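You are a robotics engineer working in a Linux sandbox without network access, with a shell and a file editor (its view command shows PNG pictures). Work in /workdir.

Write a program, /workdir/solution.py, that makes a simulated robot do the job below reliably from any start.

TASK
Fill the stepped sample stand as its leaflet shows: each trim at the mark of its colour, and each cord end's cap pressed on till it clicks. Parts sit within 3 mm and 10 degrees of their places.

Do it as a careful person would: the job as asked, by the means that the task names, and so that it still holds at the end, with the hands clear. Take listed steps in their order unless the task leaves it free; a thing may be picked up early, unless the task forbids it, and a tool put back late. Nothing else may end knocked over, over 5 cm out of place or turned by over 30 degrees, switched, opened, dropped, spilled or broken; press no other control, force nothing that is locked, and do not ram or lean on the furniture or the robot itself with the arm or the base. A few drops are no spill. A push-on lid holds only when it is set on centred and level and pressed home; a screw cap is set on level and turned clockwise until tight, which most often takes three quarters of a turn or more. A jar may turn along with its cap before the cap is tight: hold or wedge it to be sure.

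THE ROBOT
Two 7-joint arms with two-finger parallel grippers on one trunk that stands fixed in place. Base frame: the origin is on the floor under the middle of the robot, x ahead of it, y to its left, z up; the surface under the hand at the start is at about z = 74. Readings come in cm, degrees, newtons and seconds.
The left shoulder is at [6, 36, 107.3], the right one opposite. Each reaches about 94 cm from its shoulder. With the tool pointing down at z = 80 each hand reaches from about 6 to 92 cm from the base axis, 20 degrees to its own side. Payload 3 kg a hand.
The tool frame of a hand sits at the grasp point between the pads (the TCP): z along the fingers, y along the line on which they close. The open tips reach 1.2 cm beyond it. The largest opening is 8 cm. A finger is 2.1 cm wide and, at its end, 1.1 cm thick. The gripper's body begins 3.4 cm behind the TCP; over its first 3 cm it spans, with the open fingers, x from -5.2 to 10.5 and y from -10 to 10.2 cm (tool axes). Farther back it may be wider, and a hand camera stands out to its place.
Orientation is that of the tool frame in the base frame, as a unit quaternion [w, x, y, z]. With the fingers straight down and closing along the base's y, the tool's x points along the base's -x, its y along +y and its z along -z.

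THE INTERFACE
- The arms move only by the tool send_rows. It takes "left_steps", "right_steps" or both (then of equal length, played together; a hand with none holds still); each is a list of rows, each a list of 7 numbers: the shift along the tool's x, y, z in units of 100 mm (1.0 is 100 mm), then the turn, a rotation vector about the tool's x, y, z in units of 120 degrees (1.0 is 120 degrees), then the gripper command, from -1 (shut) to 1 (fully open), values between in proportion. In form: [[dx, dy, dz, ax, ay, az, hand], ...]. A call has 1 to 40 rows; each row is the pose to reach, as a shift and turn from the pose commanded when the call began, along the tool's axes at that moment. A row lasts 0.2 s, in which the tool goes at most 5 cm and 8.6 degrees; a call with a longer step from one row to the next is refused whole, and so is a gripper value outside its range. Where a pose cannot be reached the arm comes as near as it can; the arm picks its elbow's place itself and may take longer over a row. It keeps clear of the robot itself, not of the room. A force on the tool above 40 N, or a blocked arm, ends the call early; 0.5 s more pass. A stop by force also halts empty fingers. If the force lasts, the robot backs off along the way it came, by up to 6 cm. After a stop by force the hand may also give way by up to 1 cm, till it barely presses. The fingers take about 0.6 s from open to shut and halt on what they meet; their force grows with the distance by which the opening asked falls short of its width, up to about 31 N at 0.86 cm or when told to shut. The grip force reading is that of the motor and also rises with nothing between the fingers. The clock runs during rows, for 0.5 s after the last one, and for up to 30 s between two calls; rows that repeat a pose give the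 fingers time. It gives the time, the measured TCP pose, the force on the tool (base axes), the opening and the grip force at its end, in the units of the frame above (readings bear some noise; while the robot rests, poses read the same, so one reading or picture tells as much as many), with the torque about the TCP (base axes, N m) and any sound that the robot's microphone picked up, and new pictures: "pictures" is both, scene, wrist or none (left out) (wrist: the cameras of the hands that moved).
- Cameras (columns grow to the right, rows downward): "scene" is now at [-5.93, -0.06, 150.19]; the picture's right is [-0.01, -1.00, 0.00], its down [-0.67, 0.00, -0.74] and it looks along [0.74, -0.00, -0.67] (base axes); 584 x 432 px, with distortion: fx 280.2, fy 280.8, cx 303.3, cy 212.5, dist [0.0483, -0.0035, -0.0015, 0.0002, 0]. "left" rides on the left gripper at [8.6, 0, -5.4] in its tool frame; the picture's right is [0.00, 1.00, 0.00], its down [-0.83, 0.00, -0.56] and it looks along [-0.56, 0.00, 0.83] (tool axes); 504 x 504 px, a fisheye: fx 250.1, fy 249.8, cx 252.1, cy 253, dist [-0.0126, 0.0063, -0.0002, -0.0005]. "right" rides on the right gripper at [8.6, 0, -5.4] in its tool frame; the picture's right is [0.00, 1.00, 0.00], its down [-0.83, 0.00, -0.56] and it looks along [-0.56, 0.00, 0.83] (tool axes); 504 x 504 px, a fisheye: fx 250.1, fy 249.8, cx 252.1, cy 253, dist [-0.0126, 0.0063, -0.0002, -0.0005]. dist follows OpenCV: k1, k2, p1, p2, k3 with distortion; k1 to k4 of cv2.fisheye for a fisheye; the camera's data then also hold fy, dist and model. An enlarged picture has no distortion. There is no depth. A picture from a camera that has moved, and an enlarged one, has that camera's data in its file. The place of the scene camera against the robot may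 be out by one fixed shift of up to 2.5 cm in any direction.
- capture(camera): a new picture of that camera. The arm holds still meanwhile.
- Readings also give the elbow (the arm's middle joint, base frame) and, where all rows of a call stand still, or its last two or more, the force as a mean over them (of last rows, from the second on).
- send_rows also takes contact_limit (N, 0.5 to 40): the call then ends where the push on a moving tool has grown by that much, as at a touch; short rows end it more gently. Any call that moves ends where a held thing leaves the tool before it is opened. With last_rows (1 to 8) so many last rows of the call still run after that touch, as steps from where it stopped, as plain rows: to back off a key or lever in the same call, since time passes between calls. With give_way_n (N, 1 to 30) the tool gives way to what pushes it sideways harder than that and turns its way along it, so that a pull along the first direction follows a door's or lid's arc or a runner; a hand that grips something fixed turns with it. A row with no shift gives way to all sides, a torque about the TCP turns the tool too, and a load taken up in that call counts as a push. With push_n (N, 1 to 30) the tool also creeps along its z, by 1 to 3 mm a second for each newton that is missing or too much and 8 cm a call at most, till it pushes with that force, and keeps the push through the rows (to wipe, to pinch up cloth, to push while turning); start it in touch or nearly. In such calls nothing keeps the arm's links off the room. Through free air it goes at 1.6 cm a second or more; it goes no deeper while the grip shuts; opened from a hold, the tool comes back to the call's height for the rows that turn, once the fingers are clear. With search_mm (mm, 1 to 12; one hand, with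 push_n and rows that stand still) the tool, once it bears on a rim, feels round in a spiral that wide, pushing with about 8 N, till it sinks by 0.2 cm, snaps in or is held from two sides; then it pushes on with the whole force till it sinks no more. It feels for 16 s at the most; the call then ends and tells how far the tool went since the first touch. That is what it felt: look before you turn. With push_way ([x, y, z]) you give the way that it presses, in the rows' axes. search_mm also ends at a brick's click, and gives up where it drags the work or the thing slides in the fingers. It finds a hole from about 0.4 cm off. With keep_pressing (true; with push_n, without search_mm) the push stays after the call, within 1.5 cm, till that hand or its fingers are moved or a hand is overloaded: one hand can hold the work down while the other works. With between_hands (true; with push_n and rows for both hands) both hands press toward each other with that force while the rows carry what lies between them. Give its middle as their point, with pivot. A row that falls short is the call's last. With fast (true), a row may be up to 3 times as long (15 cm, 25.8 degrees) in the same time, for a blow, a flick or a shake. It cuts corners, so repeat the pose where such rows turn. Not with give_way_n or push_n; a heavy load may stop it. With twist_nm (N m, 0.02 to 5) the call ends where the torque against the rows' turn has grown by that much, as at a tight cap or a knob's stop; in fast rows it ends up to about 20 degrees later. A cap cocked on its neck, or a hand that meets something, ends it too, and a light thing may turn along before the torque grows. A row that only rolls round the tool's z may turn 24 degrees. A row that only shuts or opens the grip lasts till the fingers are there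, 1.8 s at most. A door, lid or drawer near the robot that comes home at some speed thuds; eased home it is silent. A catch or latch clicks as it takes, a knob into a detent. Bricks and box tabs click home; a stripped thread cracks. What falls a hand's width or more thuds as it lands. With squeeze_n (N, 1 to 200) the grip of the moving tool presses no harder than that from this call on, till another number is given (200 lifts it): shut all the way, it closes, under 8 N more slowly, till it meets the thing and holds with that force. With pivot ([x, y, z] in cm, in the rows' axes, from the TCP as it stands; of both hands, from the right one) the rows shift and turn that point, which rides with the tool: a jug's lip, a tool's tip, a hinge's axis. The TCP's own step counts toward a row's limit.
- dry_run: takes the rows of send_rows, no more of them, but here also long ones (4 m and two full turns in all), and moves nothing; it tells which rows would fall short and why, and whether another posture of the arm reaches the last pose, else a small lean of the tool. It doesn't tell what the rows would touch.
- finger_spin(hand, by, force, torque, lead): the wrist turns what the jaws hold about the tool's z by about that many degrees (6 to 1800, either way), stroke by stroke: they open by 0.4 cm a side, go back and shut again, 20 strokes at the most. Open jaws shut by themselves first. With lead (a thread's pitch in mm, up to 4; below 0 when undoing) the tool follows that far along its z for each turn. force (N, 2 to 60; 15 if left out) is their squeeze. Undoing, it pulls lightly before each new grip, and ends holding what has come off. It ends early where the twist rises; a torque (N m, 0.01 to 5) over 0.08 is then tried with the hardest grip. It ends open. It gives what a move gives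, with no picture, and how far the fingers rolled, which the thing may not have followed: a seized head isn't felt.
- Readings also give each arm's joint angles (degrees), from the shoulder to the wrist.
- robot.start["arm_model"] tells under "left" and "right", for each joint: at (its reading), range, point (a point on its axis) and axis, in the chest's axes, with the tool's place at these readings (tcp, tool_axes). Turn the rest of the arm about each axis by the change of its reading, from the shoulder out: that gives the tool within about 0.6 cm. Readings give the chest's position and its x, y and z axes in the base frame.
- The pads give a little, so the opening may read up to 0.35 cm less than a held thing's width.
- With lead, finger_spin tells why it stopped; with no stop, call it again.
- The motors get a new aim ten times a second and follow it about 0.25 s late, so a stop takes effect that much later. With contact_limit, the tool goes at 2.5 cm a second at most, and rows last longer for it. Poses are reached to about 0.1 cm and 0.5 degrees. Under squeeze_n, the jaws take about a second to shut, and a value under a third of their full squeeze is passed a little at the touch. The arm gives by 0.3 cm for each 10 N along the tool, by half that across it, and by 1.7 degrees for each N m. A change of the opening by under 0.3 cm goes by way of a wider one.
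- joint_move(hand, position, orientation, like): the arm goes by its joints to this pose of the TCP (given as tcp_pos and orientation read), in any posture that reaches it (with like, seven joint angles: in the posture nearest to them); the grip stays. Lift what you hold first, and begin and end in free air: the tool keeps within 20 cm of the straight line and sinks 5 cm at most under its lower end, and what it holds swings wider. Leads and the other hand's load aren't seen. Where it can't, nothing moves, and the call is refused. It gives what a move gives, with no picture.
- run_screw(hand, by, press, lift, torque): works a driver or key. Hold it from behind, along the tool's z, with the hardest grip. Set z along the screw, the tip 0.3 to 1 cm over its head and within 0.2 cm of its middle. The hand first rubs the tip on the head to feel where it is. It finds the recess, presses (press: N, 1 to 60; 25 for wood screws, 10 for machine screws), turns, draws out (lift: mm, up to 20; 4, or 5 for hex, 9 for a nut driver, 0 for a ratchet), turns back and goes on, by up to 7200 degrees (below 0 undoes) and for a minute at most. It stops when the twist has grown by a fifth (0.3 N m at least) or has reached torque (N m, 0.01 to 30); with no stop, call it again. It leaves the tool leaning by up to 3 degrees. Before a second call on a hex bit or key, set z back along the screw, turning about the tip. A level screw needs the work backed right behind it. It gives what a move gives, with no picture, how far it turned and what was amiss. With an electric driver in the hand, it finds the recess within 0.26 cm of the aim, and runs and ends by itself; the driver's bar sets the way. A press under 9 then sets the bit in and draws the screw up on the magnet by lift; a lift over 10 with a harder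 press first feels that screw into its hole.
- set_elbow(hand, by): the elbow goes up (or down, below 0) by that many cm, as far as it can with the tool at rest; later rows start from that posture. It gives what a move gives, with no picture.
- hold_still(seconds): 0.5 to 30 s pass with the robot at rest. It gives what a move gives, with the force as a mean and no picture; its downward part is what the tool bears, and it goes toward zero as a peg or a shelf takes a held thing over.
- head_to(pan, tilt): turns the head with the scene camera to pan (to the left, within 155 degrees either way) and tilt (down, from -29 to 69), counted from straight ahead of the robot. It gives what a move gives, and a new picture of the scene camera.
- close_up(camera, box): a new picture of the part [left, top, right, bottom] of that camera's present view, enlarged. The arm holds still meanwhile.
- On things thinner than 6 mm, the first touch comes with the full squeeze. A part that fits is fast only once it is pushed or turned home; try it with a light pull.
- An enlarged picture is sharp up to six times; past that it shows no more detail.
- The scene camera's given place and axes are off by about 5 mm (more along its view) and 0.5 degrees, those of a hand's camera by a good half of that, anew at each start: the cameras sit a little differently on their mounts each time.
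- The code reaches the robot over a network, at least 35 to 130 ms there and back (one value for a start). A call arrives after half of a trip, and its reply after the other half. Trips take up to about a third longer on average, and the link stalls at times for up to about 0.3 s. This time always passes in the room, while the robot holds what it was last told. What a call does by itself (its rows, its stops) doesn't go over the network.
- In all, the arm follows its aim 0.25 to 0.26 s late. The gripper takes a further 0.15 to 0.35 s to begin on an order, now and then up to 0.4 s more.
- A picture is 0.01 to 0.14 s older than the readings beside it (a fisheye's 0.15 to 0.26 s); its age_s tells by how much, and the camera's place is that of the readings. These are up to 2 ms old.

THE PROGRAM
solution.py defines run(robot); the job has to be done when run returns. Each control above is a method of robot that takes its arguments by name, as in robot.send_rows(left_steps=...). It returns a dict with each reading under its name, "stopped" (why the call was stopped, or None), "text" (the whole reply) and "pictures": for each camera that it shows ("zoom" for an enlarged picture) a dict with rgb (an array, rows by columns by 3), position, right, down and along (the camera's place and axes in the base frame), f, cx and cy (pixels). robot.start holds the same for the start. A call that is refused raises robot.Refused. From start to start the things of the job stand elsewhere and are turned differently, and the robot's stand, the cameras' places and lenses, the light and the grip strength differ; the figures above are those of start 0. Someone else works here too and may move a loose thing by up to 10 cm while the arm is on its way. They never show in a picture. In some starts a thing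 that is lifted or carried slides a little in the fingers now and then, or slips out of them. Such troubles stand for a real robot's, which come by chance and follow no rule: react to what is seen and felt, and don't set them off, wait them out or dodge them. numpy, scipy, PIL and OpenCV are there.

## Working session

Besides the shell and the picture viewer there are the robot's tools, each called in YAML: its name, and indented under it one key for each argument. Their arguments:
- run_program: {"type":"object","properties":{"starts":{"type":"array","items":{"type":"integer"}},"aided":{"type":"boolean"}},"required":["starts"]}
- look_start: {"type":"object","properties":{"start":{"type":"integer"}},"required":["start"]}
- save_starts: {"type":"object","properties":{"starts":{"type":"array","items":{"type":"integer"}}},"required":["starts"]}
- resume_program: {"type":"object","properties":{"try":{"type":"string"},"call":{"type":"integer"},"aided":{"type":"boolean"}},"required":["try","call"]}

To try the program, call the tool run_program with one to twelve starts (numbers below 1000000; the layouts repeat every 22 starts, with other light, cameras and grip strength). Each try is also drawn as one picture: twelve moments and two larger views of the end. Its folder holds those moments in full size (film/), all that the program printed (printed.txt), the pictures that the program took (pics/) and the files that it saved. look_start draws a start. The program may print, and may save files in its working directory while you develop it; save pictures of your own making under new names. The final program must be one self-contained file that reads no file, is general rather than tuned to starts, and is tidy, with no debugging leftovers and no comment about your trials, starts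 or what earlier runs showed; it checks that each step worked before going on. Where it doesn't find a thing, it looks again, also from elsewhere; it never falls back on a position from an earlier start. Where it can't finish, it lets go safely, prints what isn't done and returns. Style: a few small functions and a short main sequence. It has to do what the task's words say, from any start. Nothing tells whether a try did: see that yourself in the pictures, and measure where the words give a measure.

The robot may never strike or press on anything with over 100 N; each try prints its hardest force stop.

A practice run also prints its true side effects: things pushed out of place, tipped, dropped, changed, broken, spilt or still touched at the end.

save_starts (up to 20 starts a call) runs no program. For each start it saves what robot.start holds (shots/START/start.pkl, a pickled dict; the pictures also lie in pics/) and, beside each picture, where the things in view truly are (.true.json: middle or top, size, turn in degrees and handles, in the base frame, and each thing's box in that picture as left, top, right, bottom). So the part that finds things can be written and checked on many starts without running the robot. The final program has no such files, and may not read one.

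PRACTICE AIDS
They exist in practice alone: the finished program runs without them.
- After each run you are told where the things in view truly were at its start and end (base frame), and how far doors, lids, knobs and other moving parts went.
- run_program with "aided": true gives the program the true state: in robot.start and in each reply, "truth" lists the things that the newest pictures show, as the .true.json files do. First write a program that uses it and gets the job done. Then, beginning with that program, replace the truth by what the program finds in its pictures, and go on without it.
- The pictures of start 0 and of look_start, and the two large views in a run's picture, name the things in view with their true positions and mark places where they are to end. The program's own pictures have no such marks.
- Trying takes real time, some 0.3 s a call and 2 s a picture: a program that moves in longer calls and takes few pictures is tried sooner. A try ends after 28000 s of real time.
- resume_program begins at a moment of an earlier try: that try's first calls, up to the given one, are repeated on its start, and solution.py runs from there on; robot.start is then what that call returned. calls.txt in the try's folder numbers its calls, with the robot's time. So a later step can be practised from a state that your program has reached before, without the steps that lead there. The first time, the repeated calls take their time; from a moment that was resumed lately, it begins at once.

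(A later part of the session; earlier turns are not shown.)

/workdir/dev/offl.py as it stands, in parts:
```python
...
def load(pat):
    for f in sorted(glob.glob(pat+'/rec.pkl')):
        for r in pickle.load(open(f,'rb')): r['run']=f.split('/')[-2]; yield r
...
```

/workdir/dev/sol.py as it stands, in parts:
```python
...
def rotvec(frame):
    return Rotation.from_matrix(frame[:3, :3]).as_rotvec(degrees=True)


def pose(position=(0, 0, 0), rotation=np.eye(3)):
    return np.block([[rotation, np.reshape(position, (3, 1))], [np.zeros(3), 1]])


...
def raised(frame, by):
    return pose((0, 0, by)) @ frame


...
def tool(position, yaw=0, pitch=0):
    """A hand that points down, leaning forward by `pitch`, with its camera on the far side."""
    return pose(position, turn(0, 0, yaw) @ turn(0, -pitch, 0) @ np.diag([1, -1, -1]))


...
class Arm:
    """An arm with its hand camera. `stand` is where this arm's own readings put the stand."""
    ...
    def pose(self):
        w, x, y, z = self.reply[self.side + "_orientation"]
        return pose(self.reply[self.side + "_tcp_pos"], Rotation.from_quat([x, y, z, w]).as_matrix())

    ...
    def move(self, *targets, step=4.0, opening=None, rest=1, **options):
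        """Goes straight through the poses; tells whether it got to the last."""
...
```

run_program:
  starts: [9,10,11,12,13,14,15,16,17,18,19]
  aided: true

```text
start 9: the program ran to its end; ended at 143 s after 70 calls; force stops 0; side effects: none; picture: runs/017_start9/film.png
truly, at the start (base frame, cm): d-ring middle [60.5, 28.2, 76.2], turned -99.0 degrees; d-ring middle [71.9, 34.1, 76.3], turned -99.0 degrees; d-ring middle [75.9, 25.8, 76.4], turned -99.0 degrees; d-ring middle [61.7, 35.7, 76.6], turned -99.0 degrees; strap slider middle [70.7, 26.6, 76.3], turned -99.0 degrees; strap slider middle [66.8, 34.9, 76.3], turned -99.0 degrees; strap slider middle [77.1, 33.3, 76.3], turned -99.0 degrees; cord end bell middle [83.9, -31.6, 76.2], turned -118.0 degrees; cord end bell middle [88.8, -22.4, 76.2], turned -118.0 degrees; cord end bell middle [86.4, -27.0, 76.2], turned -118.0 degrees; cord bead middle [66.2, -10.1, 75.1], turned -57.0 degrees; cord bead middle [65.5, 7.6, 75.1], turned -129.0 degrees; cord bead middle [65.0, 0.1, 75.1], turned -76.0 degrees; cord end cap middle [80.7, -24.0, 75.8], turned -118.0 degrees; cord end cap middle [78.3, -28.6, 75.8], turned -118.0 degrees; cord end cap middle [83.2, -19.4, 75.8], turned -118.0 degrees
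truly, at the end (base frame, cm): d-ring middle [60.5, 28.2, 76.2], turned -99.0 degrees; d-ring middle [71.9, 34.1, 76.3], turned -99.0 degrees; d-ring middle [75.9, 25.8, 76.4], turned -99.0 degrees; d-ring middle [61.7, 35.7, 76.6], turned -99.0 degrees; strap slider middle [70.7, 26.6, 76.3], turned -99.0 degrees; strap slider middle [66.8, 34.9, 76.3], turned -99.0 degrees; strap slider middle [77.1, 33.3, 76.3], turned -99.0 degrees; cord end bell middle [83.9, -31.6, 76.2], turned -118.0 degrees; cord end bell middle [88.8, -22.4, 76.2], turned -118.0 degrees; cord end bell middle [86.4, -27.0, 76.2], turned -118.0 degrees; cord bead middle [66.2, -10.1, 75.1], turned -57.0 degrees; cord bead middle [65.5, 7.6, 75.1], turned -129.0 degrees; cord bead middle [65.0, 0.1, 75.1], turned -76.0 degrees; cord end cap middle [80.7, -24.0, 75.8], turned -118.0 degrees; cord end cap middle [78.3, -28.6, 75.8], turned -118.0 degrees; cord end cap middle [83.2, -19.4, 75.8], turned -118.0 degrees
green D-ring: it is not to be seen
abort

start 10: the program ran to its end; ended at 743 s after 414 calls; force stops 0; side effects: none; picture: runs/017_start10/film.png
truly, at the start (base frame, cm): d-ring middle [67.5, 25.9, 76.2], turned -86.0 degrees; d-ring middle [77.4, 34.2, 76.3], turned -86.0 degrees; d-ring middle [83.1, 26.9, 76.4], turned -86.0 degrees; d-ring middle [67.0, 33.5, 76.6], turned -86.0 degrees; strap slider middle [77.9, 26.6, 76.3], turned -86.0 degrees; strap slider middle [72.2, 33.8, 76.3], turned -86.0 degrees; strap slider middle [82.5, 34.5, 76.3], turned -86.0 degrees; cord end bell middle [78.3, -30.5, 76.2], turned -60.0 degrees; cord end bell middle [73.1, -21.5, 76.2], turned -60.0 degrees; cord end bell middle [75.7, -26.0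, 76.2], turned -60.0 degrees; cord bead middle [69.0, -8.0, 75.1], turned -66.0 degrees; cord bead middle [64.6, 11.5, 75.1], turned -117.0 degrees; cord bead middle [69.8, 10.1, 75.1], turned -64.0 degrees; cord end cap middle [70.2, -29.2, 75.8], turned -60.0 degrees; cord end cap middle [72.8, -33.7, 75.8], turned -60.0 degrees; cord end cap middle [67.6, -24.7, 75.8], turned -60.0 degrees
truly, at the end (base frame, cm): d-ring middle [88.7, 12.8, 80.1], turned -90.0 degrees; d-ring middle [88.6, 6.4, 80.2], turned -90.0 degrees; d-ring middle [88.7, -0.6, 80.3], turned -90.0 degrees; d-ring middle [88.7, -8.3, 80.5], turned -90.0 degrees; strap slider middle [83.2, 10.7, 78.6], turned -90.0 degrees; strap slider middle [83.2, 2.3, 78.6], turned -90.0 degrees; strap slider middle [83.2, -6.6, 78.6], turned -90.0 degrees; cord end bell middle [77.3, 13.9, 76.9], turned -17.0 degrees; cord end bell middle [77.2, 9.1, 76.9], turned -60.0 degrees; cord end bell middle [77.3, 4.4, 76.9], turned -37.0 degrees; cord bead middle [77.3, -0.8, 76.7], turned -44.0 degrees; cord bead middle [77.3, -5.7, 76.7], turned -117.0 degrees; cord bead middle [77.3, -10.5, 76.7], turned -49.0 degrees; cord end cap middle [77.3, 13.9, 78.6], turned -45.0 degrees; cord end cap middle [77.2, 9.1, 78.6], turned -45.0 degrees; cord end cap middle [77.3, 4.4, 78.6], turned -60.0 degrees

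start 11: the program ran to its end; ended at 752 s after 396 calls; force stops 0; side effects: none; picture: runs/017_start11/film.png
truly, at the start (base frame, cm): d-ring middle [62.6, 23.9, 76.2], turned -77.0 degrees; d-ring middle [71.1, 33.6, 76.3], turned -77.0 degrees; d-ring middle [77.8, 27.4, 76.4], turned -77.0 degrees; d-ring middle [61.0, 31.3, 76.6], turned -77.0 degrees; strap slider middle [72.8, 26.2, 76.3], turned -77.0 degrees; strap slider middle [66.0, 32.5, 76.3], turned -77.0 degrees; strap slider middle [76.2, 34.8, 76.3], turned -77.0 degrees; cord end bell middle [82.8, -29.1, 76.2], turned -72.0 degrees; cord end bell middle [79.6, -19.3, 76.2], turned -72.0 degrees; cord end bell middle [81.2, -24.2, 76.2], turned -72.0 degrees; cord bead middle [63.7, -4.4, 75.1], turned -112.0 degrees; cord bead middle [69.0, 11.1, 75.1], turned -113.0 degrees; cord bead middle [66.8, 0.2, 75.1], turned -105.0 degrees; cord end cap middle [75.1, -26.2, 75.8], turned -72.0 degrees; cord end cap middle [76.8, -31.1, 75.8], turned -72.0 degrees; cord end cap middle [73.5, -21.2, 75.8], turned -72.0 degrees
truly, at the end (base frame, cm): d-ring middle [88.7, 12.8, 80.1], turned -90.0 degrees; d-ring middle [88.7, 6.4, 80.2], turned -91.0 degrees; d-ring middle [88.7, -0.6, 80.3], turned -90.0 degrees; d-ring middle [88.7, -8.2, 80.5], turned -90.0 degrees; strap slider middle [83.2, 10.8, 78.6], turned -90.0 degrees; strap slider middle [83.1, 2.4, 78.6], turned -90.0 degrees; strap slider middle [83.2, -6.5, 78.6], turned -90.0 degrees; cord end bell middle [77.2, 14.0, 76.9], turned -42.0 degrees; cord end bell middle [77.2, 9.2, 76.9], turned -72.0 degrees; cord end bell middle [77.3, 4.4, 76.9], turned -56.0 degrees; cord bead middle [77.3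, -0.8, 76.7], turned -97.0 degrees; cord bead middle [77.3, -5.6, 76.7], turned -90.0 degrees; cord bead middle [77.2, -10.4, 76.7], turned -118.0 degrees; cord end cap middle [77.2, 14.0, 78.6], turned -56.0 degrees; cord end cap middle [77.2, 9.2, 78.6], turned -56.0 degrees; cord end cap middle [77.3, 4.4, 78.6], turned -71.0 degrees

start 12: the program ran to its end; ended at 668 s after 395 calls; force stops 0; side effects: none; picture: runs/017_start12/film.png
truly, at the start (base frame, cm): d-ring middle [68.6, 30.3, 76.2], turned -95.0 degrees; d-ring middle [79.7, 36.9, 76.3], turned -95.0 degrees; d-ring middle [84.1, 28.8, 76.4], turned -95.0 degrees; d-ring middle [69.3, 37.8, 76.6], turned -95.0 degrees; strap slider middle [79.0, 29.3, 76.3], turned -95.0 degrees; strap slider middle [74.5, 37.4, 76.3], turned -95.0 degrees; strap slider middle [84.8, 36.4, 76.3], turned -95.0 degrees; cord end bell middle [84.4, -32.6, 76.2], turned -85.0 degrees; cord end bell middle [83.5, -22.3, 76.2], turned -85.0 degrees; cord end bell middle [84.0, -27.4, 76.2], turned -85.0 degrees; cord bead middle [71.3, -16.6, 75.1], turned -104.0 degrees; cord bead middle [69.6, -2.3, 75.1], turned -70.0 degrees; cord bead middle [66.4, 8.0, 75.1], turned -63.0 degrees; cord end cap middle [77.6, -27.9, 75.8], turned -85.0 degrees; cord end cap middle [78.0, -33.1, 75.8], turned -85.0 degrees; cord end cap middle [77.2, -22.8, 75.8], turned -85.0 degrees
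truly, at the end (base frame, cm): d-ring middle [88.7, 12.8, 80.1], turned -91.0 degrees; d-ring middle [88.7, 6.4, 80.2], turned -90.0 degrees; d-ring middle [88.7, -0.7, 80.3], turned -90.0 degrees; d-ring middle [88.7, -8.2, 80.5], turned -90.0 degrees; strap slider middle [83.2, 10.8, 78.6], turned -90.0 degrees; strap slider middle [83.2, 2.4, 78.6], turned -89.0 degrees; strap slider middle [83.2, -6.6, 78.6], turned -90.0 degrees; cord end bell middle [77.3, 14.0, 76.9], turned -55.0 degrees; cord end bell middle [77.3, 9.1, 76.9], turned -86.0 degrees; cord end bell middle [77.3, 4.4, 76.9], turned -57.0 degrees; cord bead middle [77.3, -0.8, 76.7], turned -82.0 degrees; cord bead middle [77.3, -5.6, 76.7], turned -83.0 degrees; cord bead middle [77.3, -10.4, 76.7], turned -63.0 degrees; cord end cap middle [77.3, 14.0, 78.6], turned -71.0 degrees; cord end cap middle [77.3, 9.1, 78.6], turned -70.0 degrees; cord end cap middle [77.3, 4.4, 78.6], turned -86.0 degrees

start 13: the program ran to its end; ended at 726 s after 410 calls; force stops 0; side effects: none; picture: runs/017_start13/film.png
truly, at the start (base frame, cm): d-ring middle [71.4, 32.7, 76.2], turned -108.0 degrees; d-ring middle [83.6, 36.8, 76.3], turned -108.0 degrees; d-ring middle [86.3, 28.0, 76.4], turned -108.0 degrees; d-ring middle [73.7, 39.9, 76.6], turned -108.0 degrees; strap slider middle [81.4, 29.5, 76.3], turned -108.0 degrees; strap slider middle [78.7, 38.3, 76.3], turned -108.0 degrees; strap slider middle [88.6, 35.2, 76.3], turned -108.0 degrees; cord end bell middle [79.3, -33.1, 76.2], turned -98.0 degrees; cord end bell middle [80.8, -22.8, 76.2], turned -98.0 degrees; cord end bell middle [80.1, -27.9, 76.2], turned -98.0 degrees; cord bead middle [62.5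, -2.1, 75.1], turned -118.0 degrees; cord bead middle [65.0, 9.2, 75.1], turned -91.0 degrees; cord bead middle [64.8, 2.7, 75.1], turned -83.0 degrees; cord end cap middle [73.8, -27.0, 75.8], turned -98.0 degrees; cord end cap middle [73.0, -32.1, 75.8], turned -98.0 degrees; cord end cap middle [74.5, -21.9, 75.8], turned -98.0 degrees
truly, at the end (base frame, cm): d-ring middle [88.2, 12.6, 80.1], turned -90.0 degrees; d-ring middle [88.2, 6.1, 80.2], turned -90.0 degrees; d-ring middle [88.3, -0.8, 80.3], turned -90.0 degrees; d-ring middle [88.3, -8.4, 80.5], turned -90.0 degrees; strap slider middle [82.7, 10.6, 78.6], turned -90.0 degrees; strap slider middle [82.8, 2.1, 78.6], turned -90.0 degrees; strap slider middle [82.8, -6.9, 78.6], turned -89.0 degrees; cord end bell middle [76.8, 13.7, 76.9], turned -91.0 degrees; cord end bell middle [76.8, 8.9, 76.9], turned -63.0 degrees; cord end bell middle [76.8, 4.0, 76.9], turned -103.0 degrees; cord bead middle [76.8, -1.1, 76.7], turned -103.0 degrees; cord bead middle [76.9, -5.9, 76.7], turned -62.0 degrees; cord bead middle [76.9, -10.8, 76.7], turned -82.0 degrees; cord end cap middle [76.8, 13.7, 78.6], turned -74.0 degrees; cord end cap middle [76.8, 8.9, 78.6], turned -96.0 degrees; cord end cap middle [76.8, 4.0, 78.6], turned -91.0 degrees

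start 14: the program ran to its end; ended at 480 s after 271 calls; force stops 0; side effects: none; picture: runs/017_start14/film.png
truly, at the start (base frame, cm): d-ring middle [70.1, 26.8, 76.2], turned -91.0 degrees; d-ring middle [80.6, 34.2, 76.3], turned -91.0 degrees; d-ring middle [85.7, 26.5, 76.4], turned -91.0 degrees; d-ring middle [70.2, 34.4, 76.6], turned -91.0 degrees; strap slider middle [80.5, 26.6, 76.3], turned -91.0 degrees; strap slider middle [75.4, 34.3, 76.3], turned -91.0 degrees; strap slider middle [85.8, 34.1, 76.3], turned -91.0 degrees; cord end bell middle [71.9, -28.3, 76.2], turned -76.0 degrees; cord end bell middle [69.4, -18.2, 76.2], turned -76.0 degrees; cord end bell middle [70.7, -23.2, 76.2], turned -76.0 degrees; cord bead middle [65.8, -11.0, 75.1], turned -100.0 degrees; cord bead middle [64.1, 10.6, 75.1], turned -63.0 degrees; cord bead middle [66.3, -2.6, 75.1], turned -122.0 degrees; cord end cap middle [64.5, -24.8, 75.8], turned -76.0 degrees; cord end cap middle [65.7, -29.9, 75.8], turned -76.0 degrees; cord end cap middle [63.2, -19.8, 75.8], turned -76.0 degrees
truly, at the end (base frame, cm): d-ring middle [88.3, 13.0, 80.1], turned -89.0 degrees; d-ring middle [88.4, 6.5, 80.2], turned -89.0 degrees; d-ring middle [88.5, -0.5, 80.3], turned -89.0 degrees; d-ring middle [88.6, -8.0, 80.5], turned -89.0 degrees; strap slider middle [82.8, 10.9, 78.6], turned -89.0 degrees; strap slider middle [82.9, 2.4, 78.6], turned -89.0 degrees; strap slider middle [83.0, -6.5, 78.6], turned -89.0 degrees; cord end bell middle [71.6, -6.5, 75.0], turned 56.0 degrees; cord end bell middle [77.0, 9.2, 76.9], turned -76.0 degrees; cord end bell middle [77.0, 4.4, 76.9], turned -15.0 degrees; cord bead middle [65.8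, -11.0, 75.1], turned -100.0 degrees; cord bead middle [64.1, 10.6, 75.1], turned -63.0 degrees; cord bead middle [66.3, -2.6, 75.1], turned -122.0 degrees; cord end cap middle [64.4, -24.9, 75.8], turned -76.0 degrees; cord end cap middle [65.7, -29.9, 75.8], turned -76.0 degrees; cord end cap middle [63.2, -19.8, 75.8], turned -76.0 degrees
red bell: out of reach
abort

start 15: the program ran to its end; ended at 686 s after 380 calls; force stops 0; side effects: none; picture: runs/017_start15/film.png
truly, at the start (base frame, cm): d-ring middle [65.0, 24.8, 76.2], turned -69.0 degrees; d-ring middle [72.1, 35.6, 76.3], turned -69.0 degrees; d-ring middle [79.6, 30.3, 76.4], turned -69.0 degrees; d-ring middle [62.3, 31.9, 76.6], turned -69.0 degrees; strap slider middle [74.8, 28.5, 76.3], turned -69.0 degrees; strap slider middle [67.2, 33.8, 76.3], turned -69.0 degrees; strap slider middle [77.0, 37.4, 76.3], turned -69.0 degrees; cord end bell middle [79.2, -32.9, 76.2], turned -99.0 degrees; cord end bell middle [80.9, -22.6, 76.2], turned -99.0 degrees; cord end bell middle [80.0, -27.7, 76.2], turned -99.0 degrees; cord bead middle [77.1, -16.0, 75.1], turned -96.0 degrees; cord bead middle [66.3, 10.2, 75.1], turned -68.0 degrees; cord bead middle [64.8, 1.3, 75.1], turned -95.0 degrees; cord end cap middle [73.7, -26.7, 75.8], turned -99.0 degrees; cord end cap middle [72.8, -31.8, 75.8], turned -99.0 degrees; cord end cap middle [74.5, -21.6, 75.8], turned -99.0 degrees
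truly, at the end (base frame, cm): d-ring middle [88.7, 12.7, 80.1], turned -91.0 degrees; d-ring middle [88.6, 6.3, 80.2], turned -90.0 degrees; d-ring middle [88.6, -0.7, 80.3], turned -90.0 degrees; d-ring middle [88.5, -8.3, 80.5], turned -90.0 degrees; strap slider middle [83.2, 10.8, 78.6], turned -90.0 degrees; strap slider middle [83.1, 2.4, 78.6], turned -90.0 degrees; strap slider middle [83.0, -6.7, 78.6], turned -90.0 degrees; cord end bell middle [77.3, 14.0, 76.9], turned -83.0 degrees; cord end bell middle [77.3, 9.1, 76.9], turned -63.0 degrees; cord end bell middle [77.2, 4.3, 76.9], turned -91.0 degrees; cord bead middle [77.2, -0.8, 76.7], turned -88.0 degrees; cord bead middle [77.1, -5.7, 76.7], turned -78.0 degrees; cord bead middle [77.2, -10.5, 76.7], turned -95.0 degrees; cord end cap middle [77.3, 14.0, 78.6], turned -75.0 degrees; cord end cap middle [77.3, 9.1, 78.6], turned -98.0 degrees; cord end cap middle [77.2, 4.3, 78.6], turned -90.0 degrees

start 16: the program ran to its end; ended at 801 s after 450 calls; force stops 0; side effects: none; picture: runs/017_start16/film.png
truly, at the start (base frame, cm): d-ring middle [65.2, 25.0, 76.2], turned -91.0 degrees; d-ring middle [75.8, 32.4, 76.3], turned -91.0 degrees; d-ring middle [80.8, 24.6, 76.4], turned -91.0 degrees; d-ring middle [65.4, 32.6, 76.6], turned -91.0 degrees; strap slider middle [75.6, 24.8, 76.3], turned -91.0 degrees; strap slider middle [70.6, 32.5, 76.3], turned -91.0 degrees; strap slider middle [81.0, 32.2, 76.3], turned -91.0 degrees; cord end bell middle [72.6, -29.7, 76.2], turned -94.0 degrees; cord end bell middle [73.3, -19.4, 76.2], turned -94.0 degrees; cord end bell middle [73.0, -24.6, 76.2], turned -94.0 degrees; cord bead middle [68.4, -8.6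, 75.1], turned -76.0 degrees; cord bead middle [66.2, 10.5, 75.1], turned -98.0 degrees; cord bead middle [65.8, 2.2, 75.1], turned -69.0 degrees; cord end cap middle [66.6, -24.1, 75.8], turned -94.0 degrees; cord end cap middle [66.2, -29.3, 75.8], turned -94.0 degrees; cord end cap middle [67.0, -18.9, 75.8], turned -94.0 degrees
truly, at the end (base frame, cm): d-ring middle [88.2, 12.0, 80.1], turned -91.0 degrees; d-ring middle [88.1, 5.7, 80.2], turned -91.0 degrees; d-ring middle [87.9, -1.3, 80.3], turned -91.0 degrees; d-ring middle [87.8, -8.9, 80.5], turned -91.0 degrees; strap slider middle [82.7, 10.2, 78.6], turned -91.0 degrees; strap slider middle [82.5, 1.8, 78.6], turned -91.0 degrees; strap slider middle [82.3, -7.2, 78.6], turned -91.0 degrees; cord end bell middle [76.9, 13.5, 76.9], turned -91.0 degrees; cord end bell middle [76.7, 8.8, 76.9], turned -94.0 degrees; cord end bell middle [76.6, 4.0, 76.9], turned -93.0 degrees; cord bead middle [76.5, -1.2, 76.7], turned -53.0 degrees; cord bead middle [76.4, -6.0, 76.7], turned -113.0 degrees; cord bead middle [76.3, -10.9, 76.7], turned -69.0 degrees; cord end cap middle [76.9, 13.5, 78.6], turned -71.0 degrees; cord end cap middle [76.7, 8.8, 78.6], turned -93.0 degrees; cord end cap middle [76.6, 4.0, 78.6], turned -84.0 degrees
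yellow cap: stopped in row 1 (right hand): the held thing left the tool; the commanded pose is now the measured one

start 17: the program ran to its end; ended at 487 s after 264 calls; force stops 0; side effects: none; picture: runs/017_start17/film.png
truly, at the start (base frame, cm): d-ring middle [64.8, 26.6, 76.2], turned -81.0 degrees; d-ring middle [73.8, 35.7, 76.3], turned -81.0 degrees; d-ring middle [80.2, 29.0, 76.4], turned -81.0 degrees; d-ring middle [63.6, 34.1, 76.6], turned -81.0 degrees; strap slider middle [75.0, 28.2, 76.3], turned -81.0 degrees; strap slider middle [68.7, 34.9, 76.3], turned -81.0 degrees; strap slider middle [79.0, 36.6, 76.3], turned -81.0 degrees; cord end bell middle [85.0, -30.7, 76.2], turned -81.0 degrees; cord end bell middle [83.3, -20.5, 76.2], turned -81.0 degrees; cord end bell middle [84.2, -25.6, 76.2], turned -81.0 degrees; cord bead middle [64.8, -2.9, 75.1], turned -119.0 degrees; cord bead middle [69.4, 8.7, 75.1], turned -102.0 degrees; cord bead middle [68.4, 3.7, 75.1], turned -103.0 degrees; cord end cap middle [77.9, -26.6, 75.8], turned -81.0 degrees; cord end cap middle [78.7, -31.8, 75.8], turned -81.0 degrees; cord end cap middle [77.0, -21.5, 75.8], turned -81.0 degrees
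truly, at the end (base frame, cm): d-ring middle [88.3, 12.8, 80.1], turned -90.0 degrees; d-ring middle [88.3, 6.4, 80.2], turned -90.0 degrees; d-ring middle [88.3, -0.5, 80.3], turned -90.0 degrees; d-ring middle [88.3, -8.1, 80.5], turned -90.0 degrees; strap slider middle [82.8, 10.9, 78.6], turned -90.0 degrees; strap slider middle [82.8, 2.5, 78.6], turned -90.0 degrees; strap slider middle [82.8, -6.5, 78.6], turned -90.0 degrees; cord end bell middle [85.0, -30.8, 76.2], turned -81.0 degrees; cord end bell middle [76.9, 9.3, 76.9], turned -81.0 degrees; cord end bell middle [76.9, 4.5, 76.9], turned -13.0 degrees; cord bead middle [64.8, -2.9, 75.1], turned -119.0 degrees; cord bead middle [69.4, 8.7, 75.1], turned -102.0 degrees; cord bead middle [68.4, 3.7, 75.1], turned -103.0 degrees; cord end cap middle [77.8, -26.7, 75.8], turned -81.0 degrees; cord end cap middle [78.7, -31.8, 75.8], turned -81.0 degrees; cord end cap middle [77.0, -21.5, 75.8], turned -81.0 degrees
red bell: out of reach
abort

start 18: the program ran to its end; ended at 759 s after 401 calls; force stops 0; side effects: none; picture: runs/017_start18/film.png
truly, at the start (base frame, cm): d-ring middle [65.8, 24.1, 76.2], turned -81.0 degrees; d-ring middle [74.9, 33.2, 76.3], turned -81.0 degrees; d-ring middle [81.2, 26.5, 76.4], turned -81.0 degrees; d-ring middle [64.6, 31.6, 76.6], turned -81.0 degrees; strap slider middle [76.0, 25.7, 76.3], turned -81.0 degrees; strap slider middle [69.8, 32.4, 76.3], turned -81.0 degrees; strap slider middle [80.0, 34.0, 76.3], turned -81.0 degrees; cord end bell middle [83.0, -31.5, 76.2], turned -65.0 degrees; cord end bell middle [78.6, -22.1, 76.2], turned -65.0 degrees; cord end bell middle [80.8, -26.8, 76.2], turned -65.0 degrees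; cord bead middle [68.6, -5.1, 75.1], turned -51.0 degrees; cord bead middle [64.4, 7.5, 75.1], turned -54.0 degrees; cord bead middle [69.2, 2.5, 75.1], turned -106.0 degrees; cord end cap middle [75.0, -29.5, 75.8], turned -65.0 degrees; cord end cap middle [77.1, -34.2, 75.8], turned -65.0 degrees; cord end cap middle [72.8, -24.7, 75.8], turned -65.0 degrees
truly, at the end (base frame, cm): d-ring middle [88.6, 12.8, 80.1], turned -91.0 degrees; d-ring middle [88.4, 6.5, 80.2], turned -91.0 degrees; d-ring middle [88.3, -0.5, 80.3], turned -91.0 degrees; d-ring middle [88.1, -8.1, 80.5], turned -91.0 degrees; strap slider middle [83.0, 11.0, 78.6], turned -91.0 degrees; strap slider middle [82.9, 2.6, 78.6], turned -91.0 degrees; strap slider middle [82.7, -6.4, 78.6], turned -91.0 degrees; cord end bell middle [77.2, 14.3, 76.9], turned -35.0 degrees; cord end bell middle [77.1, 9.5, 76.9], turned -64.0 degrees; cord end bell middle [77.0, 4.7, 76.9], turned -50.0 degrees; cord bead middle [76.9, -0.6, 76.7], turned -36.0 degrees; cord bead middle [76.9, -5.3, 76.7], turned -30.0 degrees; cord bead middle [76.7, -10.1, 76.7], turned -106.0 degrees; cord end cap middle [77.2, 14.3, 78.6], turned -57.0 degrees; cord end cap middle [77.1, 9.5, 78.6], turned -48.0 degrees; cord end cap middle [77.0, 4.7, 78.6], turned -64.0 degrees

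start 19: the program ran to its end; ended at 680 s after 396 calls; force stops 0; side effects: none; picture: runs/017_start19/film.png
truly, at the start (base frame, cm): d-ring middle [68.6, 30.9, 76.2], turned -113.0 degrees; d-ring middle [81.2, 33.7, 76.3], turned -113.0 degrees; d-ring middle [82.9, 24.7, 76.4], turned -113.0 degrees; d-ring middle [71.6, 37.8, 76.6], turned -113.0 degrees; strap slider middle [78.2, 26.7, 76.3], turned -113.0 degrees; strap slider middle [76.4, 35.8, 76.3], turned -113.0 degrees; strap slider middle [85.9, 31.6, 76.3], turned -113.0 degrees; cord end bell middle [81.0, -33.8, 76.2], turned -99.0 degrees; cord end bell middle [82.6, -23.6, 76.2], turned -99.0 degrees; cord end bell middle [81.8, -28.7, 76.2], turned -99.0 degrees; cord bead middle [69.4, -9.5, 75.1], turned -75.0 degrees; cord bead middle [65.4, -4.1, 75.1], turned -75.0 degrees; cord bead middle [67.7, 5.7, 75.1], turned -52.0 degrees; cord end cap middle [75.4, -27.7, 75.8], turned -99.0 degrees; cord end cap middle [74.7, -32.9, 75.8], turned -99.0 degrees; cord end cap middle [76.2, -22.6, 75.8], turned -99.0 degrees
truly, at the end (base frame, cm): d-ring middle [88.6, 12.7, 80.1], turned -90.0 degrees; d-ring middle [88.6, 6.3, 80.2], turned -90.0 degrees; d-ring middle [88.6, -0.7, 80.3], turned -90.0 degrees; d-ring middle [88.7, -8.3, 80.5], turned -90.0 degrees; strap slider middle [83.2, 10.7, 78.6], turned -90.0 degrees; strap slider middle [83.2, 2.4, 78.6], turned -90.0 degrees; strap slider middle [83.2, -6.7, 78.6], turned -90.0 degrees; cord end bell middle [77.2, 13.9, 76.9], turned -84.0 degrees; cord end bell middle [77.3, 9.1, 76.9], turned -58.0 degrees; cord end bell middle [77.3, 4.3, 76.9], turned -97.0 degrees; cord bead middle [77.3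, -0.9, 76.7], turned -53.0 degrees; cord bead middle [77.3, -5.8, 76.7], turned -79.0 degrees; cord bead middle [77.3, -10.5, 76.7], turned -36.0 degrees; cord end cap middle [77.2, 13.9, 78.6], turned -74.0 degrees; cord end cap middle [77.3, 9.1, 78.6], turned -97.0 degrees; cord end cap middle [77.3, 4.3, 78.6], turned -90.0 degrees
```

```bash
cd /workdir && python3 dev/summ.py 'runs/017*' | grep -v "NOT SEEN" | cut -c1-170; for s in 14 17; do echo == $s; grep -v "stand\|survey\|match\|true" runs/017_start$s/dbg.txt | tail -13 | cut -c1-150; done
```

```text
017_start10 lowers 18 searches 3 #414 end t 743.1 real 934
017_start11 lowers 17 searches 2 #396 end t 752.4 real 939
017_start12 lowers 18 searches 2 #395 end t 668.3 real 856
     #367 orange bead held sc 0.79 d [ 0.02  0.09 -0.  ] [-0.3 -0.1 -0. ] true [ 0.15 -0.08 0.15] tilt 0 yaw 12.0
017_start13 lowers 19 searches 3 #410 end t 726.4 real 966
     #42 black D-ring held sc 0.76 d [-0.2   0.02 -0.  ] [0.3 1.3 0.9] true [0.1 0.1 0.1] tilt 1 yaw -1.0
     #163 purple slider held sc 0.93 d [ 0.05 -0.04 -0.  ] [ 0.1  1.9 -0.1] true [-0.06 0.02 -0.16] tilt 0 yaw 0.0
     #167 purple slider stuck [ 0.12 -0.05  0.22]
     #170 FOOT [-0. 0. -0.18]
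     #172 stand [-0.38 -0.34 -0.02] 0.33 7
     #173 purple slider held sc 0.95 d [-0.25 -0.03 -0.  ] [-0.   2.2 -0.1] true [ 0.04 0.04 -0.01] tilt 1 yaw 0.0
017_start14 lowers 11 searches 0 #271 end t 480.3 real 677
     #42 black D-ring held sc 0.76 d [-0.18 -0.04 -0.  ] [0.3 1.1 0.5] true [0.19 0.03 0.18] tilt 4 yaw -1.0
     #227 blue bell held sc 0.92 d [-0.11  0.02 -0.  ] [-0.  -0.   0.1] true [0.24 0.02 0.13] tilt 0 yaw 14.0
     #246 yellow bell held sc 0.64 d [-0.01  0.02  0.  ] [-0.2  0.  -0. ] true [0.06 0.12 0.17] tilt 2 yaw 75.0
     #265 shift TROUBLE out of reach
     #271 NOTE [('cord end bell', [71.6, -6.5, 75.0], 56.0, 79)]
017_start15 lowers 17 searches 0 #380 end t 685.8 real 884
017_start16 lowers 20 searches 2 #450 end t 800.5 real 1026
     #149 stand [-0.48 -0.4 -0.01] -0.84 11
     #162 purple slider held sc 0.90 d [ 0.14 -0.01 -0.  ] [-0.1  2.7  0.2] true [-0.17 0.05 -0.22] tilt 0 yaw 0.0
     #166 purple slider stuck [ 0.37 -0.07  0.4 ]
     #169 FOOT [-0. -0. -0.38]
     #172 purple slider held sc 0.94 d [-0.34  0.02 -0.  ] [ 0.   1.9 -0.2] true [ 0.05 -0.03 0.19] tilt 1 yaw -1.0
     #210 yellow slider held sc 0.91 d [-0.1  -0.02 -0.  ] [ 0.1  1.6 -0. ] true [-0.06 -0.02 -0.17] tilt 0 yaw -1.0
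     #214 yellow slider stuck [-0.06  0.02  0.31]
     #217 FOOT [ 0. -0. -0.32]
     #340 shift TROUBLE stopped in row 1 (right hand): the held thing left the tool; the commanded pose is now the 
     #450 NOTE []
017_start17 lowers 11 searches 2 #264 end t 487.2 real 669
     #82 black D-ring held sc 0.90 d [-0.17 -0.04  0.  ] [ 0.1 -0.8  0.1] true [0.19 0. 0.34] tilt 4 yaw -1.0
     #247 yellow bell held sc 0.72 d [-0.05 -0.    0.  ] [ 0.  0. -0.] true [0.05 0.08 0.2 ] tilt 0 yaw 77.0
     #258 shift TROUBLE out of reach
     #264 NOTE []
017_start18 lowers 18 searches 1 #401 end t 759.0 real 924
017_start19 lowers 18 searches 3 #396 end t 679.8 real 880
     #42 black D-ring held sc 0.72 d [-0.19 -0.06 -0.  ] [0.1 1.5 0.6] true [ 0.16 -0.02 0.19] tilt 5 yaw 0.0
017_start9 lowers 0 searches 0 #70 end t 142.8 real 263
     #70 NOTE []
grip err D-ring [-0.   -0.01  0.  ]±[0.05 0.05 0.06]; slider [ 0.01  0.01 -0.  ]±[0.06 0.06 0.05]; bell [-0.    0.02 -0.01]±[0.06 0.05 0.05]; cap [-0.01 -0.01 -0.01]±[0.0
lower D-ring [-0.07 -0.   -0.05  0.12]±[0.13 0.08 0.09]; slider [-0.06  0.01 -0.09  0.1 ]±[0.1  0.06 0.11]; bell [-0.03 -0.02 -0.06  0.25]±[0.06 0.05 0.06]; cap [ 0.06  0
held true-fit D-ring [0.08 0.03 0.17]±[0.07 0.05 0.07]; slider [0.04 0.04 0.1 ]±[0.06 0.04 0.1 ]; bell [0.07 0.03 0.17]±[0.09 0.06 0.03]; cap [0.09 0.01 0.19]±[0.08 0.05 
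== 14
#260    guard True [-0.04 -0.03 -0.02]
#261    grip 2.07 [ 72.05 -28.32  77.69] F [-0.3 -0.2 -0.1]
#263    OFF right [ -1.18 -23.12   2.47] [-8.33  0.07 14.43]
#264    OFF right [ -1.28 -22.51   2.62] [-7.99  0.12 14.03]
#265    OFF right [ -1.34 -22.23   2.6 ] [-8.09  0.58 13.97]
#265 shift TROUBLE out of reach
#266    OFF right [ 4.65 24.72 -6.61] [  6.92   5.93 -12.11]
#269    OFF right [ 0.14 -1.73 -0.28] [ 0.36  0.65 -0.04]
#270    OFF right [ 0.   -1.03 -0.15] [ 0.36  0.65 -0.04]
#271    OFF right [-0.01 -0.9  -0.15] [ 0.36  0.65 -0.04]
#271 ABORT at out of reach
#271 NOTE [('cord end bell', [71.6, -6.5, 75.0], 56.0, 79)]
#271 end t 480.3 real 677
== 17
#255    look yellow bell sc 0.95 d [0.1  0.27 0.  ] [0. 0. 0.] at [76.72  4.46 75.66] gap 3.06
#255 route red bell 0.67 right pitch 30 from [ 84.99 -30.94  74.74] 0 to [ 2.28 12.2   0.  ] 30 t 474.9
#256    OFF right [-10.27  22.11   2.75] [ 5.56  4.28 -6.58]
#257    OFF right [-9.85 21.03  2.76] [ 5.23  4.28 -6.2 ]
#258    OFF right [-9.39 19.9   2.72] [ 4.91  3.92 -5.93]
#258 shift TROUBLE out of reach
#259    OFF right [ 7.82 21.96 -6.05] [ 4.76  9.13 -6.11]
#262    OFF right [-0.19 -2.02 -0.13] [0.06 0.41 0.25]
#263    OFF right [-0.21 -1.07 -0.09] [ 0.36  0.54 -0.04]
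#264    OFF right [-0.23 -0.9  -0.09] [ 0.39  0.41 -0.15]
#264 ABORT at out of reach
#264 NOTE []
#264 end t 487.2 real 669
```

```bash
cd /workdir && python3 - <<'EOF'
import pickle
s=pickle.load(open('shots/0/start.pkl','rb'))
for side in ('left','right'):
    m=s['arm_model'][side]; print(side, m if not isinstance(m,dict) else {k:v for k,v in m.items()})
EOF
cat dev/sol.py > solution.py; cat >> solution.py <<'EOF'

def run(robot):
    np.set_printoptions(precision=1,suppress=True,linewidth=200)
    a=Arm(robot,'right')
    def st(t): print(t,a.pose[:3,3],np.array(a.reply['right_joint angles']),np.array(a.reply['right_elbow']))
    st('start'); P=a.pose
    T=tool((85,-31,82),0,30)
    a.move(raised(P,3),raised(T,3)); st('moved'); print(a.reply['text'].splitlines()[-3:])
    w=inv(a.aim)@raised(T,3); print(robot.dry_run(right_steps=[np.r_[w[:3,3]/10,rotvec(w)/120,1].tolist()])['text'][-500:])
    a.reply=robot.set_elbow(hand='right',by=15); st('elbow'); print(a.reply['text'][-200:])
    a.move(raised(T,3)); st('moved')
    q=Rotation.from_matrix(T[:3,:3]).as_quat()
    a.reply=robot.joint_move(hand='right',position=[75,-25,92],orientation=[q[3],*q[:3]],like=[15,4,5,120,0,56,-160]); st('jm')
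EOF
```

```text
left {'at': [7.67, -12.5, 5.79, 145.41, 1.71, 47.05, 12.15], 'range': [[-164.0, 164.0], [-99.0, 99.0], [-164.0, 164.0], [6.0, 174.0], [-164.0, 164.0], [-33.0, 179.0], [-209.0, 119.0]], 'point': [[6.0, 36.0, 0.0], [6.0, 36.0, 0.0], [-0.78, 36.91, 30.85], [7.05, 35.02, 32.63], [39.97, 27.68, 12.5], [39.97, 27.68, 12.5], [48.57, 25.82, 1.8]], 'axis': [[0.0, 0.0, -1.0], [0.1335, 0.9911, 0.0], [0.2145, -0.0289, -0.9763], [0.2303, 0.9729, 0.0218], [-0.7155, 0.1541, 0.6814], [0.2106, 0.9776, 0.0], [0.0001, 0.0, 1.0]], 'slides': [False, False, False, False, False, False, False], 'tcp': [48.57, 25.82, -8.2], 'tool_axes': [[-1.0, 0.0001, 0.0001], [0.0001, 1.0, 0.0], [-0.0001, 0.0, -1.0]]}
right {'at': [14.95, 4.35, 5.15, 119.68, -0.47, 55.98, 20.35], 'range': [[-164.0, 164.0], [-99.0, 99.0], [-164.0, 164.0], [6.0, 174.0], [-164.0, 164.0], [-33.0, 179.0], [-209.0, 119.0]], 'point': [[6.0, -36.0, 0.0], [6.0, -36.0, 0.0], [8.32, -35.38, 31.51], [16.04, -32.55, 30.89], [50.24, -19.94, 16.24], [50.24, -19.94, 16.24], [58.49, -16.88, 5.54]], 'axis': [[0.0, 0.0, 1.0], [-0.2579, 0.9662, 0.0], [0.0733, 0.0196, 0.9971], [-0.3434, 0.9392, 0.0068], [0.7772, 0.2882, -0.5594], [-0.3477, 0.9376, 0.0], [0.0001, 0.0001, -1.0]], 'slides': [False, False, False, False, False, False, False], 'tcp': [58.49, -16.88, -4.46], 'tool_axes': [[-1.0, 0.0, -0.0001], [0.0, 1.0, 0.0001], [0.0001, 0.0001, -1.0]]}
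```

resume_program:
  try: "017_start17"
  call: 255

```text
start 17: the program ran to its end; ended at 494 s after 5 calls; force stops 0; side effects: sample stand is still touched; sample ring blue does not stay where it was left; sample slider orange does not stay where it was left; sample ring green does not stay where it was left; sample ring black does not stay where it was left; sample stand does not stay where it was left; picture: runs/018_start17/film.png
truly, at the start (base frame, cm): d-ring middle [64.8, 26.6, 76.2], turned -81.0 degrees; d-ring middle [73.8, 35.7, 76.3], turned -81.0 degrees; d-ring middle [80.2, 29.0, 76.4], turned -81.0 degrees; d-ring middle [63.6, 34.1, 76.6], turned -81.0 degrees; strap slider middle [75.0, 28.2, 76.3], turned -81.0 degrees; strap slider middle [68.7, 34.9, 76.3], turned -81.0 degrees; strap slider middle [79.0, 36.6, 76.3], turned -81.0 degrees; cord end bell middle [85.0, -30.7, 76.2], turned -81.0 degrees; cord end bell middle [83.3, -20.5, 76.2], turned -81.0 degrees; cord end bell middle [84.2, -25.6, 76.2], turned -81.0 degrees; cord bead middle [64.8, -2.9, 75.1], turned -119.0 degrees; cord bead middle [69.4, 8.7, 75.1], turned -102.0 degrees; cord bead middle [68.4, 3.7, 75.1], turned -103.0 degrees; cord end cap middle [77.9, -26.6, 75.8], turned -81.0 degrees; cord end cap middle [78.7, -31.8, 75.8], turned -81.0 degrees; cord end cap middle [77.0, -21.5, 75.8], turned -81.0 degrees
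truly, at the end (base frame, cm): d-ring middle [67.0, 63.5, 90.1], turned -90.0 degrees; d-ring middle [73.4, 36.2, 76.3], turned -81.0 degrees; d-ring middle [65.6, 49.9, 92.2], turned -90.0 degrees; d-ring middle [67.1, 42.9, 93.4], turned -90.0 degrees; strap slider middle [61.8, 61.4, 92.3], turned -81.0 degrees; strap slider middle [68.3, 35.3, 76.3], turned -81.0 degrees; strap slider middle [78.6, 37.0, 76.3], turned -81.0 degrees; cord end bell middle [84.6, -31.0, 76.2], turned -82.0 degrees; cord end bell middle [76.4, 9.3, 75.3], turned -73.0 degrees; cord end bell middle [76.1, 3.2, 75.3], turned -11.0 degrees; cord bead middle [64.8, -2.9, 75.1], turned -119.0 degrees; cord bead middle [69.4, 8.7, 75.1], turned -102.0 degrees; cord bead middle [68.4, 3.7, 75.1], turned -103.0 degrees; cord end cap middle [77.9, -26.1, 75.8], turned -82.0 degrees; cord end cap middle [78.3, -31.9, 75.8], turned -82.0 degrees; cord end cap middle [76.8, -21.6, 75.8], turned -82.0 degrees
start [65.   3.2 80.6] [ 19.4  45.   15.   99.4 -71.4  24.5 -89.3] [ 31.8 -24.6 124.3]
moved [ 85.1 -30.9  84.9] [ -18.2   54.2   25.    84.4  -51.1   20.2 -143.6] [ 35.4 -42.2 119.7]
['chest position: [0.05, 0.02, 107.28]', 'chest axes: [[1.0, -0.0002, -0.0003], [0.0002, 1.0, -0.0002], [0.0003, 0.0002, 1.0]]', 'head pan, tilt: [4.7, 42.2]']
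every row is in reach
elbow [ 85.1 -30.9  84.9] [  -4.9   50.4    8.7   87.2  -25.    13.8 -158.5] [ 35.6 -37.2 121.1]
 of reach, approached as far as the arm can: row 1
chest position: [0.05, 0.04, 107.28]
chest axes: [[1.0, 0.0001, -0.0003], [-0.0001, 1.0, -0.0003], [0.0003, 0.0003, 1.0]]
head pan, tilt: [4.7, 42.2]
moved [ 85.1 -31.   84.9] [  -4.8   50.4    8.6   87.2  -25.1   13.8 -158.4] [ 35.6 -37.2 121.1]
jm [ 75. -25.  92.] [   2.7   28.5    4.3  113.1  -29.8    9.8 -146. ] [ 28.3 -34.1 131.3]
```

```bash
cd /workdir && rm -f /tmp/v.png; python3 - <<'EOF'
import cv2,glob,numpy as np
a=cv2.imread('runs/018_start17/film.png'); b=cv2.imread('runs/017_start17/film.png')
fs=sorted(glob.glob('runs/017_start17/film/*')); print(fs[-3:])
cv2.imwrite('/tmp/v.png',np.vstack([a,cv2.resize(b[600:],None,fx=1,fy=1)]))
EOF
tail -8 runs/018_start17/calls.txt; sed -n '250,264p' runs/017_start17/calls.txt
```

```text
['runs/017_start17/film/09_319s.png', 'runs/017_start17/film/10_397s.png', 'runs/017_start17/film/11_487s.png']
253 486.4 s send_rows
254 486.5 s capture
255 486.6 s close_up
256 489.7 s send_rows
257 489.7 s dry_run
258 491.1 s set_elbow
259 492.1 s send_rows
260 493.6 s joint_move
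250 470.5 s send_rows
251 472.1 s send_rows
252 473.4 s send_rows
253 474.9 s send_rows
254 475.0 s capture
255 475.1 s close_up
256 478.1 s send_rows
257 479.0 s send_rows
258 480.5 s send_rows
259 481.8 s send_rows
260 484.2 s send_rows
261 484.2 s capture
262 485.6 s send_rows
263 486.4 s send_rows
264 487.2 s send_rows
```

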